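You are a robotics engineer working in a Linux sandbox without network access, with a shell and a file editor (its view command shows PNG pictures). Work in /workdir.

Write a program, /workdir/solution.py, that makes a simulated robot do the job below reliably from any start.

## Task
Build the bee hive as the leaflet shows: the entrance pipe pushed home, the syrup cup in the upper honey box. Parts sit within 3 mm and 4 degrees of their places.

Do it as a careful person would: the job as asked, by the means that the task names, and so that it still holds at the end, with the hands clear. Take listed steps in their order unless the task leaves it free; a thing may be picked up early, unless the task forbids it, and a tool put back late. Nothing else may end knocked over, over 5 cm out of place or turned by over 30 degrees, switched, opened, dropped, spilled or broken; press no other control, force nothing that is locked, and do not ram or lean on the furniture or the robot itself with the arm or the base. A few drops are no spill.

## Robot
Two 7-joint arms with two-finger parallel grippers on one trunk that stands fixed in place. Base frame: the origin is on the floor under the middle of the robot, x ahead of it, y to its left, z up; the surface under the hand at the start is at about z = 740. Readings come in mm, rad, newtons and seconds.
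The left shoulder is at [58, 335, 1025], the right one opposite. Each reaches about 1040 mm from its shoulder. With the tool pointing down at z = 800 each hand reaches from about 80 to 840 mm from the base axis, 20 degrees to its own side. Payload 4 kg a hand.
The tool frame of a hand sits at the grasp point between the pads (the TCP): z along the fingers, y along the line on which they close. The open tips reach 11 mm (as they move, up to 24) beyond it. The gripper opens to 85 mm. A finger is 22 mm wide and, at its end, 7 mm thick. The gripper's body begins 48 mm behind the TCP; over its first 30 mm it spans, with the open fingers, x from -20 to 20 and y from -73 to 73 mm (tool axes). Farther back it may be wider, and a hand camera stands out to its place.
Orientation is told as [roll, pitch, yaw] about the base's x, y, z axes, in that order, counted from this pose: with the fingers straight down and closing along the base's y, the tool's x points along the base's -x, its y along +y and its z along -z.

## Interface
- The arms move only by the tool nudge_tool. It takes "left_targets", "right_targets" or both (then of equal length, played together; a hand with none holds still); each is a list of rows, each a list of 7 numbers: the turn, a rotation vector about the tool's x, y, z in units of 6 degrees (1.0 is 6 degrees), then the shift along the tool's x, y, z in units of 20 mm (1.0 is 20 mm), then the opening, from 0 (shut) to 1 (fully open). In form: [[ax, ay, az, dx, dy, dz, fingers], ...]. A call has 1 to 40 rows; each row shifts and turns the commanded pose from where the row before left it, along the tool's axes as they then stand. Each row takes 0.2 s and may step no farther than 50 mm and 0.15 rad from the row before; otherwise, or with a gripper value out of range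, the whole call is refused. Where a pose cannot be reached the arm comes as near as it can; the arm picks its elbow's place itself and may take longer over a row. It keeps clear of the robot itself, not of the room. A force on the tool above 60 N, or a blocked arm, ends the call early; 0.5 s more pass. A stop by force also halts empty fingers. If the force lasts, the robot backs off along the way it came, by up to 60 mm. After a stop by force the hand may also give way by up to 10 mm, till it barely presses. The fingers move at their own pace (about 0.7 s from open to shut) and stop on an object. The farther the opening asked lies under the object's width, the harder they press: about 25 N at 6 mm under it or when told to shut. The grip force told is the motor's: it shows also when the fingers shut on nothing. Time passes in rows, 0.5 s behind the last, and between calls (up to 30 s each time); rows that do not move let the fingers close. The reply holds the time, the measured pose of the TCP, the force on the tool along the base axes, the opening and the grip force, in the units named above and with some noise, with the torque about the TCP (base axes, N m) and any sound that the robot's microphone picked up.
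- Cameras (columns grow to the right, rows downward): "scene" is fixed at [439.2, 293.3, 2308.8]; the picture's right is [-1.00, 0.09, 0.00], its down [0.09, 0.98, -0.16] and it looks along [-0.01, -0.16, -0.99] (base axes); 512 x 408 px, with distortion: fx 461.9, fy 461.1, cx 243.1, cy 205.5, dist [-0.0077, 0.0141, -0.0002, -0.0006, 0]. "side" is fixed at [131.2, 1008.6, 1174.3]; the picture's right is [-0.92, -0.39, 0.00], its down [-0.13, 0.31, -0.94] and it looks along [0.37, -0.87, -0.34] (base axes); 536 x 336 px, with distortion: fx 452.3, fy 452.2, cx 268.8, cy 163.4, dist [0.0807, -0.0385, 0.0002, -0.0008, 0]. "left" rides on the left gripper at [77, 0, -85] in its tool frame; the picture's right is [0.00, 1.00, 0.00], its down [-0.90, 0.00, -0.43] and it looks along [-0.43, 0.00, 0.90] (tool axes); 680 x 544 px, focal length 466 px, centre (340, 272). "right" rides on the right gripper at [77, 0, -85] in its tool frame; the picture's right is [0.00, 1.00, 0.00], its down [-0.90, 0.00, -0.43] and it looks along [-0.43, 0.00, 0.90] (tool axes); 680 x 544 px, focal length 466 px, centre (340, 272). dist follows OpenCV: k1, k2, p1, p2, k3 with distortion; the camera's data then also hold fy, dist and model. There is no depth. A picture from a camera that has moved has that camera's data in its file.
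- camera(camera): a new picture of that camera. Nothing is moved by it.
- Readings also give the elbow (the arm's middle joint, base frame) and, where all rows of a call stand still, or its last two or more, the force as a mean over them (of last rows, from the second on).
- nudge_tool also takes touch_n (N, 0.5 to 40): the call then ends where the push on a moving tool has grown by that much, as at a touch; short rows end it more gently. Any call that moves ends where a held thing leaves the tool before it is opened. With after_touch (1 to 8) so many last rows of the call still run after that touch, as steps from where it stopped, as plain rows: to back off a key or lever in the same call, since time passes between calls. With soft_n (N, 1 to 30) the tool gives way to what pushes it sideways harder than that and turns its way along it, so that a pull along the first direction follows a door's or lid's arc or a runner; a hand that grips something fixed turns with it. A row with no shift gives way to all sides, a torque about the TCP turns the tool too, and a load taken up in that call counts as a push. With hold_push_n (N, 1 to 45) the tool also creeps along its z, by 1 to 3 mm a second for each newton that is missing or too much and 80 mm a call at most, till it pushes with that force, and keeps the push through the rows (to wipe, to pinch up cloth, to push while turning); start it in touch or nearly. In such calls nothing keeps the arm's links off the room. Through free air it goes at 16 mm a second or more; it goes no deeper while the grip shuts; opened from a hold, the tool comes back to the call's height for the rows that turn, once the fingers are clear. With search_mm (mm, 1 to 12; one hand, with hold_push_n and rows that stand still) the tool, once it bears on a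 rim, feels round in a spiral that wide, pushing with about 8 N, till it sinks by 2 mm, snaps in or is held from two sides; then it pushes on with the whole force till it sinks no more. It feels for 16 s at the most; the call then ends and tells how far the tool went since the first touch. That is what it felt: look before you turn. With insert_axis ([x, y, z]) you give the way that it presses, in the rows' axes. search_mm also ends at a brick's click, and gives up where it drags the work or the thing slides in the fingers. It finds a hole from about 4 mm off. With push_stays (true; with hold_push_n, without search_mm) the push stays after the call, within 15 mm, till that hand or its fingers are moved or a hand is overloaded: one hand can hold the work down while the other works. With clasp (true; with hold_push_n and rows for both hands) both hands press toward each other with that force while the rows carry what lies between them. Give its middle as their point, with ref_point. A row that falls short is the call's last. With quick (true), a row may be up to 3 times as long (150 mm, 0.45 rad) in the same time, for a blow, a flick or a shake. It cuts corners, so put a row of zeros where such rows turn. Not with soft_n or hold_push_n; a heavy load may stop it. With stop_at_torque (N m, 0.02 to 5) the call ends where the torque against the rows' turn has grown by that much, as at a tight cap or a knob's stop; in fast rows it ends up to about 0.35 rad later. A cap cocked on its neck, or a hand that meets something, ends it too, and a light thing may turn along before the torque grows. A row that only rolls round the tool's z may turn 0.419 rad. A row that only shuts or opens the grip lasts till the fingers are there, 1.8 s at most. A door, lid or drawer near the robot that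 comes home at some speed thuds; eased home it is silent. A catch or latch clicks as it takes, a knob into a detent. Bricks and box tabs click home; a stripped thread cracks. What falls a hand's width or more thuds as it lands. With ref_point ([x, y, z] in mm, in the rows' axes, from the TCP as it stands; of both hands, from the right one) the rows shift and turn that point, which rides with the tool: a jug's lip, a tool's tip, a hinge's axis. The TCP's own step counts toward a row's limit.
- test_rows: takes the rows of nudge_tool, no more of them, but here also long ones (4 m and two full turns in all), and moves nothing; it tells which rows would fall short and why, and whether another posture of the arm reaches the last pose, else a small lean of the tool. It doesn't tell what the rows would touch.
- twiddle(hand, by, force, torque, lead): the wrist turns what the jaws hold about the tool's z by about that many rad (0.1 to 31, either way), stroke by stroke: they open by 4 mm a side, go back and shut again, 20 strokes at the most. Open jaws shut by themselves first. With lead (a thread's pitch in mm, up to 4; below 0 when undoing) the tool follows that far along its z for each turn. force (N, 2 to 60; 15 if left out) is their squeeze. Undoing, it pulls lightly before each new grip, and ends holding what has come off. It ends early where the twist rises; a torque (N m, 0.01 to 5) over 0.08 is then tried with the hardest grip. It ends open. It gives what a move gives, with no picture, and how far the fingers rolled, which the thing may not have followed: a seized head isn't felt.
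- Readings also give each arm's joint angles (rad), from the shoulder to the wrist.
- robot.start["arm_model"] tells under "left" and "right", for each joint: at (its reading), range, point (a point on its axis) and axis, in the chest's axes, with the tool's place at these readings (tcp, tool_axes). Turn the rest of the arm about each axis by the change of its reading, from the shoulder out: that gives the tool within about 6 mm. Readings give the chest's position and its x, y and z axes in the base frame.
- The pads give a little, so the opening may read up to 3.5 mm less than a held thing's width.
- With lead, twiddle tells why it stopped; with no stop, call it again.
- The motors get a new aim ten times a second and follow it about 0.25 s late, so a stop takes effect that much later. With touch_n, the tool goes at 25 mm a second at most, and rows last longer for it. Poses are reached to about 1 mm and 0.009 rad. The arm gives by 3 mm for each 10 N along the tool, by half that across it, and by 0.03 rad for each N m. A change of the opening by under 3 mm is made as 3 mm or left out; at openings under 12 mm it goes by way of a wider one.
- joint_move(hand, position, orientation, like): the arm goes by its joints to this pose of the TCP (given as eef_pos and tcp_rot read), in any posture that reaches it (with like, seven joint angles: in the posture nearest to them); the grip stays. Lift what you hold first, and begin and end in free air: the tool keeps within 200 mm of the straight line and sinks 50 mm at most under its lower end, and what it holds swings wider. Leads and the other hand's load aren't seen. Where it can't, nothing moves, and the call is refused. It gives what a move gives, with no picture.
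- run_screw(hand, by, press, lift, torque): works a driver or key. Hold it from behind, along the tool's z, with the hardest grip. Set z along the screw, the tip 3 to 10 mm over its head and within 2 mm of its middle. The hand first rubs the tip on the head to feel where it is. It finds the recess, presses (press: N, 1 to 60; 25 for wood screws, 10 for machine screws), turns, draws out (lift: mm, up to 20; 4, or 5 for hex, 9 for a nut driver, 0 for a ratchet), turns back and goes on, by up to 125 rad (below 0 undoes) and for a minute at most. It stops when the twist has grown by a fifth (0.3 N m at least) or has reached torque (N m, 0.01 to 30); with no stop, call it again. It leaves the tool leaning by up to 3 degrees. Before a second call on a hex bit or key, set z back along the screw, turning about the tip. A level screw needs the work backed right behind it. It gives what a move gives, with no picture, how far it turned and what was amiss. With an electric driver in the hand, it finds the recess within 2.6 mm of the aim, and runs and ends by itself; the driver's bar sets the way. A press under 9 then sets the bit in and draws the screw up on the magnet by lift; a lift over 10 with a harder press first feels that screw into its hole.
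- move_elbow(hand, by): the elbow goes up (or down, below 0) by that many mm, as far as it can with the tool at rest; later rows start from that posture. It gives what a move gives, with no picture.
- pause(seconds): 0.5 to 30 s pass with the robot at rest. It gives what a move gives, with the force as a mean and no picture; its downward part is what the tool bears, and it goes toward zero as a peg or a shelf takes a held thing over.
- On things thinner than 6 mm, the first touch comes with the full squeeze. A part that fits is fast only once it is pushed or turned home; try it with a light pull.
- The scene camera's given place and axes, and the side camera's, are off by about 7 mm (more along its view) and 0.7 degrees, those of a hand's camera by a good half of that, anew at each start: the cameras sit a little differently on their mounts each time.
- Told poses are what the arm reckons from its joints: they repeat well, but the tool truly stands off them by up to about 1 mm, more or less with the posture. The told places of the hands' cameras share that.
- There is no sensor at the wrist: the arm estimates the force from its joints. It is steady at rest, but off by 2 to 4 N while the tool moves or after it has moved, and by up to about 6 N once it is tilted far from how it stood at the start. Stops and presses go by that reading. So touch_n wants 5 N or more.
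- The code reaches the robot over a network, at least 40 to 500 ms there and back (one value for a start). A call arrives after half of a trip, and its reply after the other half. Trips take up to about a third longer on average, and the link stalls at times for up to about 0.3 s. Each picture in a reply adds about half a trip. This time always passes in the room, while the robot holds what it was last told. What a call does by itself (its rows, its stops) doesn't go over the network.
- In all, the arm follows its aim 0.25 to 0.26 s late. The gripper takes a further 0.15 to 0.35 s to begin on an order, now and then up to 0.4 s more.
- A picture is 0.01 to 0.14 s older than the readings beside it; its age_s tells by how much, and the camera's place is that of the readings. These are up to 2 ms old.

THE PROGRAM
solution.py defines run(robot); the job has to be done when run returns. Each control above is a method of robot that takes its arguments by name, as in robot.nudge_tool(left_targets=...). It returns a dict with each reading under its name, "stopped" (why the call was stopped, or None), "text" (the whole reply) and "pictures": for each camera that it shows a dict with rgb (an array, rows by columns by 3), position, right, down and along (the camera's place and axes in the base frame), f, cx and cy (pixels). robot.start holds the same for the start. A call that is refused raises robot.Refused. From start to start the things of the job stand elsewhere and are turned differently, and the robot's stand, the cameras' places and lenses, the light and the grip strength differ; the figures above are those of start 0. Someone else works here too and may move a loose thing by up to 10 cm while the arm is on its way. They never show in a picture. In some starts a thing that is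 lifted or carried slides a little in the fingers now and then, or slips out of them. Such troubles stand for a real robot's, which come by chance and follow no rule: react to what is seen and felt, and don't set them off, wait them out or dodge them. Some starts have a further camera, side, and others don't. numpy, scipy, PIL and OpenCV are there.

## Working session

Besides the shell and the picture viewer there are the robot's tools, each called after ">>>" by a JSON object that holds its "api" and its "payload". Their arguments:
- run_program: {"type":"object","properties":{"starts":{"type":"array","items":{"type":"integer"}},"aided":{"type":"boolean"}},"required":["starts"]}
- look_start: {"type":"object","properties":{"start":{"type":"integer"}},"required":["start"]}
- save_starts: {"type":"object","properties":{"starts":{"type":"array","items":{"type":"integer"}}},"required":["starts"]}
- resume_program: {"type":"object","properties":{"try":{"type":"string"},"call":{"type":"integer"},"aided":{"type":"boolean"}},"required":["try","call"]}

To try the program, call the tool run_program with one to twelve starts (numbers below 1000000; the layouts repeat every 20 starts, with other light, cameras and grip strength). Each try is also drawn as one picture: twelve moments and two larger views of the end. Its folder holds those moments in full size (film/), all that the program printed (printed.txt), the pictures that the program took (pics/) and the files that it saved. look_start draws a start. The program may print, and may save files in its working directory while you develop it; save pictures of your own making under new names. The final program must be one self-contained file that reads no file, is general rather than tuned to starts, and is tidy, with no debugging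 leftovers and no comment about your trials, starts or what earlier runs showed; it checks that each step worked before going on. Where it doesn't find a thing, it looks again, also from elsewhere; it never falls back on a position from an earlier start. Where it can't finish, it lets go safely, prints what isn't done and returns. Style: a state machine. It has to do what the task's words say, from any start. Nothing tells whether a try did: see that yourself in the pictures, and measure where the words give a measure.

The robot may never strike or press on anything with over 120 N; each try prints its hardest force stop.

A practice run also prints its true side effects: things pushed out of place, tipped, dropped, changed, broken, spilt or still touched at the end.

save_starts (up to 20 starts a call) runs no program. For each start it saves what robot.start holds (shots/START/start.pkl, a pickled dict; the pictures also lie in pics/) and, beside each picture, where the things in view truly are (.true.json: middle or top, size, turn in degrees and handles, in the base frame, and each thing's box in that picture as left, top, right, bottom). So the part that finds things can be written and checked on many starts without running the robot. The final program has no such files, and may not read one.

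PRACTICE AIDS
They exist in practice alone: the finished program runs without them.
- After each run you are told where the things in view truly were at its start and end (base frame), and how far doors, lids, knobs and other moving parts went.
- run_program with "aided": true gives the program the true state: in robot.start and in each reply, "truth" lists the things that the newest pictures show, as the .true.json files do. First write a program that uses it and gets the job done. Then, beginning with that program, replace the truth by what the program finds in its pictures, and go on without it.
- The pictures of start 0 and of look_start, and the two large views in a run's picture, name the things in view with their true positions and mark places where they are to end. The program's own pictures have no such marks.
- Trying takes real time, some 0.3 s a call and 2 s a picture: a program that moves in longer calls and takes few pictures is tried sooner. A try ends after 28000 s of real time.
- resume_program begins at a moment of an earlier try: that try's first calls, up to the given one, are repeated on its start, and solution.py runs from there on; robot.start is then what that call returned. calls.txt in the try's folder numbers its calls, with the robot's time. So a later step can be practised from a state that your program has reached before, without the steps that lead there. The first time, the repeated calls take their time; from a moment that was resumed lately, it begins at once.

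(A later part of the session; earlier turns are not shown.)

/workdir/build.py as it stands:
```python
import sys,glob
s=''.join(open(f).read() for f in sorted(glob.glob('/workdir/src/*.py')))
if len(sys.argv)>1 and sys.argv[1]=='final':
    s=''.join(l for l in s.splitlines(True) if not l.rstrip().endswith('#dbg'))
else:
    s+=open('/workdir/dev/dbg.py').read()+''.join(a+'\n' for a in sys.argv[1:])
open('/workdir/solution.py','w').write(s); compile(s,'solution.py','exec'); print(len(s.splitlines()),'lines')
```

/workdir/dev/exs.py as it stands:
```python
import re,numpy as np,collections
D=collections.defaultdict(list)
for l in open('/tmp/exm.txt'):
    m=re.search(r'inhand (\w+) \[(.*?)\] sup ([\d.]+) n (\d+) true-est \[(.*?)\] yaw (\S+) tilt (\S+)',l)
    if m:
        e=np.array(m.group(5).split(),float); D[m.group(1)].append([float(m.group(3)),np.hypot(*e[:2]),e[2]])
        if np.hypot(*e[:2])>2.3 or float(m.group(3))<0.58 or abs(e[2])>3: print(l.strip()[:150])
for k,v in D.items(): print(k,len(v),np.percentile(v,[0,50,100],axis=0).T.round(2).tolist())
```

```bash
cd /workdir && time OMP_NUM_THREADS=1 python3 dev/exm.py '019_start*/v*held_*.pkl' > /tmp/exm.txt; grep -c . /tmp/exm.txt; grep -B1 FAIL /tmp/exm.txt | cut -c1-150; python3 dev/exs.py
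```

```text
221
019_start1/v038_held_pipe.pkl    inhand pipe [-0.1 -0.1 0.8 -0.1 -0.1 0.1] sup 0.64 n 98 true-est [2.6 -0.1 2.2] yaw 0.5 tilt 2
019_start10/v070_held_roof.pkl    inhand roof [-0.0 0.7 1.7 1.0 -0.4 0.1] sup 0.69 n 155 true-est [-0.9 0.2 -4.4] yaw 0.5 tilt 3
019_start12/v052_held_cup.pkl    inhand cup [-0.2 -0.1 -0.7 0.1 -0.0 -0.0] sup 0.76 n 84 true-est [2.5 -1.3 0.4] yaw 7.2 tilt 1
019_start13/v039_held_honey.pkl    inhand honey [0.2 0.2 -0.9 0.1 -0.9 -0.1] sup 0.67 n 119 true-est [-0.9 0.4 -4.3] yaw 0.3 tilt 2
019_start3/v023_held_pipe.pkl    inhand pipe [0.7 0.1 -2.0 -0.1 2.2 0.2] sup 0.39 n 74 true-est [0.9 -1.4 -1.6] yaw 0.2 tilt 4
019_start4/v039_held_honey.pkl    inhand honey [-0.1 -0.2 0.0 -0.1 -0.0 -0.1] sup 0.57 n 126 true-est [0.4 -0.2 -3.3] yaw 0.2 tilt 1
019_start4/v045_held_honey.pkl    inhand honey [-0.0 -0.3 -0.1 0.1 0.3 -0.2] sup 0.61 n 119 true-est [0.3 0.3 -3.1] yaw 0.3 tilt 1
019_start5/v027_held_pipe.pkl    inhand pipe [0.5 -0.1 -0.1 0.0 -1.7 0.0] sup 0.70 n 73 true-est [-2.2 -1.1 0.8] yaw 0.5 tilt 0
019_start6/v026_held_pipe.pkl    inhand pipe [-0.3 0.0 -0.5 -0.1 0.9 0.1] sup 0.72 n 71 true-est [-2.2 1.1 0.9] yaw -0.2 tilt 1
019_start6/v027_held_pipe.pkl    inhand pipe [-0.1 -0.4 -0.5 0.0 -0.1 0.0] sup 0.76 n 68 true-est [-1.7 1.7 1.4] yaw -0.6 tilt 0
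019_start7/v026_held_pipe.pkl    inhand pipe [-1.7 -0.2 5.7 0.2 4.9 -0.2] sup 0.75 n 89 true-est [-1.7 0.3 -3.5] yaw -0.1 tilt 7
019_start8/v033_held_brood.pkl    inhand brood [0.4 -0.1 3.7 0.3 -1.9 -0.1] sup 0.81 n 169 true-est [-0.2 -0.7 -4.8] yaw 0.1 tilt 3
019_start8/v034_held_brood.pkl    inhand brood [-2.0 -0.0 5.9 -0.3 6.1 0.1] sup 0.87 n 196 true-est [-0.9 -0.8 -7.0] yaw -0.4 tilt 5
nest 24 [[0.75, 0.8, 0.86], [0.1, 0.6, 1.2], [-2.4, -1.1, -0.4]]
pipe 53 [[0.39, 0.69, 0.88], [0.1, 0.92, 2.6], [-3.5, -0.3, 2.2]]
brood 23 [[0.73, 0.8, 0.87], [0.1, 0.73, 1.9], [-7.0, -1.0, 1.0]]
honey 44 [[0.57, 0.71, 0.79], [0.22, 0.81, 2.2], [-4.3, -1.6, 0.2]]
cup 22 [[0.68, 0.74, 0.84], [0.1, 0.81, 2.82], [-2.2, -0.35, 1.0]]
cover 32 [[0.69, 0.77, 0.88], [0.1, 0.56, 1.41], [-2.7, -1.35, 0.9]]
roof 23 [[0.59, 0.82, 0.9], [0.1, 0.76, 1.94], [-4.4, -1.1, -0.2]]
real	0m16.763s
user	0m15.933s
sys	0m0.194s
```

```bash
cd /workdir && python3 build.py "SPOIL=(0,0,-4.0)" "STOP_AT='pipe'"
```

```text
1832 lines
```

>>> {"api": "run_program", "payload": {"starts": [1,7,14,15], "aided": true}}

```text
start 1: the program ran to its end; ended at 478 s after 266 calls; force stops 0; side effects: none; picture: runs/024_start1/film.png
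truly, at the start (base frame, mm): hive floor middle [647.0, 23.0, 757.0], turned 97.0 degrees; nest box middle [441.0, 140.0, 771.0], turned 20.0 degrees; brood box middle [679.0, -214.0, 766.0], turned -89.0 degrees; honey box middle [473.0, -126.0, 762.0], turned -92.0 degrees; honey box middle [701.0, 252.0, 762.0], turned 89.0 degrees; syrup cup middle [411.0, 288.0, 752.0], turned -40.0 degrees; inner cover middle [531.0, 390.0, 750.0], turned 2.0 degrees; hive roof middle [692.0, -413.0, 772.0], turned 149.0 degrees; entrance pipe middle [408.0, -436.0, 752.0], turned 154.0 degrees
truly, at the end (base frame, mm): hive floor middle [605.0, 28.0, 757.0], turned 99.0 degrees; nest box middle [587.0, 26.0, 793.0], turned 99.0 degrees; brood box middle [679.0, -214.0, 766.0], turned -89.0 degrees; honey box middle [473.0, -126.0, 762.0], turned -92.0 degrees; honey box middle [701.0, 252.0, 762.0], turned 89.0 degrees; syrup cup middle [411.0, 288.0, 752.0], turned -40.0 degrees; inner cover middle [531.0, 390.0, 750.0], turned 2.0 degrees; hive roof middle [692.0, -413.0, 772.0], turned 149.0 degrees; entrance pipe middle [652.0, 35.0, 785.0], turned 97.0 degrees
Not done: the entrance pipe is not quite home.

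start 7: the program ran to its end; ended at 258 s after 130 calls; force stops 0; side effects: none; picture: runs/024_start7/film.png
truly, at the start (base frame, mm): hive floor middle [508.0, 141.0, 757.0], turned -85.0 degrees; nest box middle [384.0, 323.0, 771.0], turned 171.0 degrees; brood box middle [589.0, -59.0, 766.0], turned -121.0 degrees; honey box middle [411.0, -52.0, 762.0], turned -178.0 degrees; honey box middle [575.0, 324.0, 762.0], turned -69.0 degrees; syrup cup middle [432.0, 475.0, 752.0], turned -115.0 degrees; inner cover middle [650.0, 591.0, 750.0], turned 63.0 degrees; hive roof middle [581.0, -305.0, 772.0], turned -162.0 degrees; entrance pipe middle [410.0, -250.0, 752.0], turned -13.0 degrees
truly, at the end (base frame, mm): hive floor middle [511.0, 142.0, 757.0], turned -85.0 degrees; nest box middle [529.0, 144.0, 793.0], turned -85.0 degrees; brood box middle [589.0, -59.0, 766.0], turned -121.0 degrees; honey box middle [411.0, -52.0, 762.0], turned -178.0 degrees; honey box middle [575.0, 324.0, 762.0], turned -69.0 degrees; syrup cup middle [432.0, 475.0, 752.0], turned -115.0 degrees; inner cover middle [650.0, 591.0, 750.0], turned 63.0 degrees; hive roof middle [581.0, -305.0, 772.0], turned -162.0 degrees; entrance pipe middle [464.0, 138.0, 785.0], turned -85.0 degrees
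The hive is built.

start 14: the program ran to its end; ended at 244 s after 127 calls; force stops 0; side effects: none; picture: runs/024_start14/film.png
truly, at the start (base frame, mm): hive floor middle [622.0, 40.0, 757.0], turned -111.0 degrees; nest box middle [559.0, 278.0, 771.0], turned 116.0 degrees; brood box middle [675.0, -181.0, 766.0], turned 104.0 degrees; honey box middle [503.0, -142.0, 762.0], turned -17.0 degrees; honey box middle [780.0, 227.0, 762.0], turned -109.0 degrees; syrup cup middle [717.0, 466.0, 752.0], turned 93.0 degrees; inner cover middle [845.0, 439.0, 750.0], turned -107.0 degrees; hive roof middle [601.0, -441.0, 772.0], turned -142.0 degrees; entrance pipe middle [460.0, -345.0, 752.0], turned 179.0 degrees
truly, at the end (base frame, mm): hive floor middle [625.0, 40.0, 757.0], turned -112.0 degrees; nest box middle [642.0, 33.0, 793.0], turned -112.0 degrees; brood box middle [675.0, -181.0, 766.0], turned 104.0 degrees; honey box middle [503.0, -142.0, 762.0], turned -17.0 degrees; honey box middle [780.0, 227.0, 762.0], turned -109.0 degrees; syrup cup middle [717.0, 466.0, 752.0], turned 93.0 degrees; inner cover middle [845.0, 439.0, 750.0], turned -107.0 degrees; hive roof middle [601.0, -441.0, 772.0], turned -142.0 degrees; entrance pipe middle [582.0, 57.0, 785.0], turned -112.0 degrees
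The hive is built.

start 15: the program ran to its end; ended at 263 s after 129 calls; force stops 0; side effects: none; picture: runs/024_start15/film.png
truly, at the start (base frame, mm): hive floor middle [501.0, -52.0, 757.0], turned -91.0 degrees; nest box middle [349.0, 161.0, 771.0], turned -84.0 degrees; brood box middle [558.0, -241.0, 766.0], turned -169.0 degrees; honey box middle [351.0, -270.0, 762.0], turned 179.0 degrees; honey box middle [542.0, 149.0, 762.0], turned -73.0 degrees; syrup cup middle [343.0, 318.0, 752.0], turned -44.0 degrees; inner cover middle [482.0, 402.0, 750.0], turned -102.0 degrees; hive roof middle [525.0, -489.0, 772.0], turned -102.0 degrees; entrance pipe middle [330.0, -107.0, 752.0], turned 125.0 degrees; hive leaflet middle [810.0, 12.0, 873.0], turned -70.0 degrees
truly, at the end (base frame, mm): hive floor middle [507.0, -52.0, 757.0], turned -90.0 degrees; nest box middle [525.0, -52.0, 793.0], turned -90.0 degrees; brood box middle [558.0, -241.0, 766.0], turned -169.0 degrees; honey box middle [351.0, -270.0, 762.0], turned 179.0 degrees; honey box middle [542.0, 149.0, 762.0], turned -73.0 degrees; syrup cup middle [343.0, 318.0, 752.0], turned -44.0 degrees; inner cover middle [482.0, 402.0, 750.0], turned -102.0 degrees; hive roof middle [525.0, -489.0, 772.0], turned -102.0 degrees; entrance pipe middle [460.0, -51.0, 785.0], turned -91.0 degrees
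The hive is built.
```

```bash
cd /workdir && for s in 7 14 15 1; do echo "#### $s"; awk '/== push_home pipe/,0' runs/024_start$s/log.txt | grep -E "==|aligned|N \[|    verify|fit|Setback|plan|gap" | sed 's/    </</g' | cut -c1-420 | head -70; done
```

```text
#### 7
== push_home pipe t=196.8 call=88 cpu=32
    fit nest [0.9 0.1 -0.4 -0.1 0.0 -0.1] sup 0.89 p 0.89 n 46 true-est [-0.6 -0.0 -1.1] yaw -0.2 tilt 0
    fit nest [0.0 0.0 0.0 0.0 0.0 0.0] sup 0.00 p 0.00 n 0 true-est [-0.4 -0.9 -1.5] yaw -0.3 tilt 0
    aligned [-0.1 0.7 0.7 0.2 -0.1 0.2] bias [0.5 -0.5 -0.5 0.1 0.2 0.4]
<30.4 1N [0.1 -0.7]><28.1 1N [-0.2 -0.2]><25.2 0N [0.1 0.4]><25.0 5N [-0.1 -0.1]><24.9 8N [-0.3 0.2]>    aligned [-0.0 0.4 -0.5 -0.1 -0.1 0.2] bias [0.5 0.0 -0.8 -0.1 -0.2 0.3]
<30.1 1N [-0.4 -0.1]><27.1 -0N [-0.5 -0.0]><24.9 0N [-0.0 0.3]><21.0 -1N [0.1 0.4]><18.6 -1N [0.1 0.4]><15.4 -1N [0.2 0.0]><11.8 -1N [-0.2 0.2]><9.0 -0N [-0.1 0.0]><6.4 -0N [-0.1 0.1]><2.4 -0N [0.0 0.0]><1.7 3N [-0.0 -0.1]><1.7 6N [-0.4 0.0]><1.8 9N [-0.2 0.1]>    
== release pipe t=238.1 call=121 cpu=32
== verify_pipe pipe t=241.1 call=123 cpu=32
    fit nest [0.6 0.0 0.4 -0.0 0.0 -0.4] sup 0.84 p 0.84 n 349 true-est [-0.1 0.6 -1.1] yaw -0.2 tilt 0
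    verify [-0.4 -1.3 0.2 3.6 -0.7 -0.1] 0.83 85 true-est [-0.4 0.0 -2.2] yaw -0.1 tilt 4
== choose  t=250.9 call=127 cpu=33
== finish  t=250.9 call=127 cpu=33
#### 14
== push_home pipe t=185.6 call=86 cpu=31
    fit nest [0.6 0.8 0.1 -0.0 0.0 0.3] sup 0.89 p 0.54 n 191 true-est [-0.0 0.7 -0.6] yaw -0.3 tilt 0
    fit nest [0.1 -0.1 0.1 0.1 -0.0 0.1] sup 0.89 p 0.88 n 155 true-est [0.2 0.7 -0.6] yaw -0.4 tilt 0
    aligned [-0.5 -0.8 -0.1 -0.0 0.2 0.0] bias [-1.1 0.5 -0.8 -0.1 -0.2 0.3]
<30.0 1N [0.3 -0.1]><26.7 2N [-0.8 0.4]><24.8 4N [0.4 0.0]><25.0 8N [0.3 0.0]>    aligned [-0.1 0.6 0.3 0.1 0.1 0.2] bias [-1.5 0.4 -0.4 -0.3 -0.2 0.2]
<30.7 2N [0.0 0.2]><26.9 1N [-0.2 -0.6]><24.2 2N [-0.5 -0.1]><20.6 1N [-0.2 0.0]><18.4 1N [0.2 0.1]><15.0 3N [0.2 0.3]><12.5 2N [-0.3 0.5]><9.3 2N [-0.1 -0.1]><6.7 3N [-0.1 -0.1]><3.5 2N [-0.6 0.4]><0.4 3N [-0.5 0.2]><-0.3 8N [0.1 0.3]><-0.3 10N [0.2 -0.2]>    
== release pipe t=225.4 call=118 cpu=31
== verify_pipe pipe t=228.8 call=120 cpu=31
    fit nest [-0.5 0.7 0.3 0.1 0.1 0.1] sup 0.86 p 0.86 n 190 true-est [-0.1 0.8 -0.4] yaw -0.3 tilt 0
    verify [-0.2 -1.1 0.3 4.0 -0.5 -0.1] 0.85 103 true-est [-0.1 0.7 -1.5] yaw -0.1 tilt 4
== choose  t=238.4 call=124 cpu=32
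== finish  t=238.4 call=124 cpu=32
#### 15
== push_home pipe t=199.7 call=87 cpu=30
    fit nest [-0.5 -0.0 -0.5 -0.2 -0.0 0.1] sup 0.86 p 0.86 n 45 true-est [-0.4 -0.6 -0.4] yaw -0.3 tilt 0
    fit nest [0.0 0.0 0.0 0.0 0.0 0.0] sup 0.00 p 0.00 n 0 true-est [-0.3 -0.2 -0.8] yaw -0.2 tilt 0
    aligned [-0.3 0.3 0.2 -0.1 -0.0 0.0] bias [1.3 -0.5 -0.3 -0.2 -0.2 -0.3]
<30.0 1N [0.3 0.3]><26.6 1N [-0.0 0.1]><24.2 2N [0.4 0.0]><24.4 6N [0.2 0.1]><24.1 9N [-0.3 0.3]>    aligned [-0.2 0.3 -0.5 -0.1 -0.0 -0.2] bias [1.1 -0.4 -0.8 -0.1 -0.1 -0.3]
<30.1 1N [-0.0 0.8]><26.6 2N [0.4 -0.5]><23.6 2N [-0.1 -0.1]><20.6 2N [-0.3 0.0]><18.0 2N [-0.1 0.2]><14.8 2N [-0.6 0.5]><11.4 4N [-0.1 0.2]><7.7 4N [-0.2 0.2]><5.7 3N [0.1 0.1]><2.3 2N [-0.1 0.0]><1.0 6N [-0.7 0.1]><0.8 8N [-0.8 0.3]><0.7 12N [-0.5 0.5]>    
== release pipe t=243.2 call=120 cpu=30
== verify_pipe pipe t=246.4 call=122 cpu=30
    fit nest [-0.3 1.4 0.1 -0.1 0.1 0.1] sup 0.85 p 0.85 n 344 true-est [-0.1 -0.4 -0.2] yaw 0.3 tilt 0
    verify [-0.4 -1.4 0.2 3.6 0.3 -0.2] 0.93 84 true-est [-0.1 -0.1 -1.3] yaw -0.5 tilt 4
== choose  t=256.0 call=126 cpu=31
== finish  t=256.0 call=126 cpu=31
#### 1
== push_home pipe t=246.0 call=110 cpu=46
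    fit nest [0.0 0.0 0.0 0.0 0.0 0.0] sup 0.00 p 0.00 n 0 true-est [-0.2 0.6 -1.2] yaw 0.5 tilt 0
    fit nest [0.6 0.6 0.0 0.0 0.0 0.2] sup 0.78 p 0.78 n 15 true-est [0.5 0.0 -1.2] yaw 0.3 tilt 0
    aligned [-0.0 -0.3 0.4 -0.3 -0.0 0.2] bias [-2.2 -0.8 2.8 0.3 -0.3 0.3]
<30.0 -1N [0.2 0.5]><27.4 -0N [-0.1 0.1]><25.3 2N [-0.6 0.2]><25.2 6N [-0.3 0.6]><25.2 9N [-0.1 1.4]>    aligned [0.6 -0.6 1.3 -0.2 0.1 0.2] bias [-2.2 -0.1 2.8 0.1 -0.2 0.3]
<29.7 0N [-0.4 0.9]><27.0 -0N [-0.2 0.1]><23.7 -0N [-0.0 -0.5]><21.5 0N [-0.1 -0.3]><17.5 0N [0.1 0.1]><14.6 0N [-0.1 0.2]><11.8 1N [0.2 0.1]><8.4 1N [-0.1 -0.1]><5.9 1N [0.0 0.2]><2.5 1N [0.4 0.7]><0.4 2N [0.4 0.0]><0.7 7N [0.8 0.7]><0.3 11N [0.3 1.1]>    
== release pipe t=291.3 call=143 cpu=47
== verify_pipe pipe t=294.6 call=145 cpu=47
    fit nest [-0.4 0.6 0.7 -0.1 0.1 0.1] sup 0.81 p 0.81 n 300 true-est [-0.2 -0.2 -1.0] yaw 0.2 tilt 0
    verify [0.1 -1.1 0.2 3.9 5.2 0.2] 0.82 88 true-est [0.4 1.1 -2.0] yaw -0.1 tilt 4
    plan pipe left 0.43 True [-0. 10.  0.] False
== inspect pipe t=303.2 call=149 cpu=47
    plan pipe left 0.43 True [-0. 10.  0.] False
== pick pipe t=303.2 call=149 cpu=47
    fit pipe [0.6 0.0 0.0 0.0 0.0 0.0] sup 0.79 p 0.79 n 84 true-est [0.5 0.5 -2.5] yaw 0.2 tilt 4
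    gap 24.0 F [-1.  0.  0.] [0.3 -0.2 -0.3 0.0 0.3 -0.1]
== brace pipe t=314.2 call=156 cpu=48
== push_home pipe t=314.2 call=156 cpu=48
<-0.0 4N [1.3 0.5]><-2.8 4N [1.6 0.8]><-6.8 4N [1.8 0.6]>    
== release pipe t=320.4 call=161 cpu=48
== verify_pipe pipe t=324.5 call=164 cpu=48
    fit nest [1.0 6.5 0.2 -0.1 0.1 0.1] sup 0.83 p 0.83 n 298 true-est [0.3 -0.4 -1.2] yaw 0.1 tilt 0
    verify [-0.3 -1.1 0.3 3.6 5.1 0.6] 0.88 96 true-est [0.0 0.1 -2.4] yaw -0.5 tilt 4
    plan pipe left 0.35 True [-0. 10.  0.] False
== inspect pipe t=327.1 call=167 cpu=48
    plan pipe left 0.35 True [-0. 10.  0.] False
== pick pipe t=327.1 call=167 cpu=48
    fit pipe [0.0 0.0 0.0 0.0 0.0 0.0] sup 0.79 p 0.79 n 84 true-est [0.1 -0.2 -2.7] yaw 0.1 tilt 4
    gap 24.0 F [-1.  1. -1.] [0.3 -0.0 -0.3 0.2 0.2 -0.2]
== brace pipe t=337.5 call=174 cpu=48
== push_home pipe t=337.5 call=174 cpu=48
<0.0 4N [-0.1 0.2]><-3.1 3N [0.2 0.1]>    
== release pipe t=343.0 call=178 cpu=48
== verify_pipe pipe t=347.9 call=181 cpu=48
    fit nest [-0.1 4.1 0.1 -0.1 0.1 -0.0] sup 0.82 p 0.82 n 297 true-est [0.4 0.2 -1.4] yaw 0.1 tilt 0
    verify [-1.0 -1.2 0.2 3.6 5.6 0.6] 0.81 88 true-est [-0.1 0.5 -2.5] yaw -0.4 tilt 4
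    plan pipe left 1.34 True [-0. 10.  0.] True
== inspect pipe t=350.4 call=184 cpu=49
    plan pipe left 1.34 True [-0. 10.  0.] True
== pick pipe t=350.4 call=184 cpu=49
    fit pipe [-0.6 0.1 0.0 0.0 0.0 0.0] sup 0.78 p 0.78 n 84 true-est [-0.0 0.1 -2.9] yaw 0.1 tilt 4
    gap 24.0 F [-1. -0. -1.] [0.4 0.3 -0.3 -0.0 -0.1 0.1]
== brace pipe t=360.8 call=191 cpu=49
    fit nest [-0.4 -1.0 -0.3 0.1 0.1 -0.1] sup 0.80 p 0.80 n 180 true-est [-0.7 0.5 -1.1] yaw 0.3 tilt 0
    gap 18.1 F [-1. -1.  2.] [0.1 0.1 -0.7 -0.2 -0.2 0.1]
== push_home pipe t=376.1 call=199 cpu=50
<0.2 3N [-0.0 0.6]><-0.0 6N [-0.2 0.5]><0.1 8N [-0.5 1.3]><0.4 10N [-0.5 1.7]><-0.3 11N [-0.3 2.6]><-0.5 14N [-0.5 3.2]><-0.8 18N [-1.0 3.1]><-0.5 19N [-0.5 4.0]>    
== release pipe t=395.0 call=212 cpu=50
== verify_pipe pipe t=398.3 call=214 cpu=50
    fit nest [-0.7 3.1 1.1 -0.1 0.1 -0.2] sup 0.83 p 0.83 n 297 true-est [0.6 0.5 -1.3] yaw -0.5 tilt 0
    verify [-0.2 -1.0 0.2 3.5 5.5 0.5] 0.86 88 true-est [0.4 0.3 -2.4] yaw 0.0 tilt 4
    plan pipe left 1.24 True [-0. 10.  0.] True
== inspect pipe t=406.8 call=218 cpu=51
    plan pipe left 1.24 True [-0. 10.  0.] True
== pick pipe t=406.8 call=218 cpu=51
    fit pipe [0.2 -0.2 0.0 0.0 0.0 0.0] sup 0.83 p 0.83 n 84 true-est [0.2 -0.1 -2.8] yaw 0.5 tilt 4
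    gap 24.0 F [-1.  0. -0.] [0.0 0.2 -0.3 -0.2 0.0 0.3]
== brace pipe t=417.8 call=225 cpu=51
    fit nest [0.1 -0.5 -0.1 0.1 0.1 0.1] sup 0.81 p 0.81 n 185 true-est [-0.0 0.3 -1.2] yaw 0.4 tilt 0
    gap 18.1 F [-0. -2.  2.] [-0.1 0.1 -0.0 0.1 -0.3 -0.1]
== push_home pipe t=433.0 call=233 cpu=52
<0.9 5N [-0.2 0.4]><1.0 7N [-0.2 0.9]><0.8 9N [-0.1 1.7]><0.7 11N [-0.2 1.9]><0.6 13N [0.2 1.5]><0.4 15N [-0.3 2.7]><0.1 17N [-0.2 3.2]><0.4 20N [-0.4 3.1]><0.3 21N [-0.3 3.8]><0.1 23N [-0.6 3.8]><-0.5 26N [-0.6 4.2]><-1.7 28N [-0.8 4.8]><-1.6 29N [-1.0 5.4]>    
== release pipe t=459.9 call=251 cpu=52
== verify_pipe pipe t=464.0 call=254 cpu=52
    fit nest [-0.6 6.9 1.2 -0.0 0.1 -0.6] sup 0.79 p 0.79 n 344 true-est [-0.4 0.3 -1.0] yaw 0.4 tilt 0
    verify [-0.6 -1.6 0.6 3.8 -11.4 -1.6] 0.89 103 true-est [0.1 0.2 -5.6] yaw 0.0 tilt 12
== choose  t=472.7 call=258 cpu=53
== finish  t=472.7 call=258 cpu=53
```

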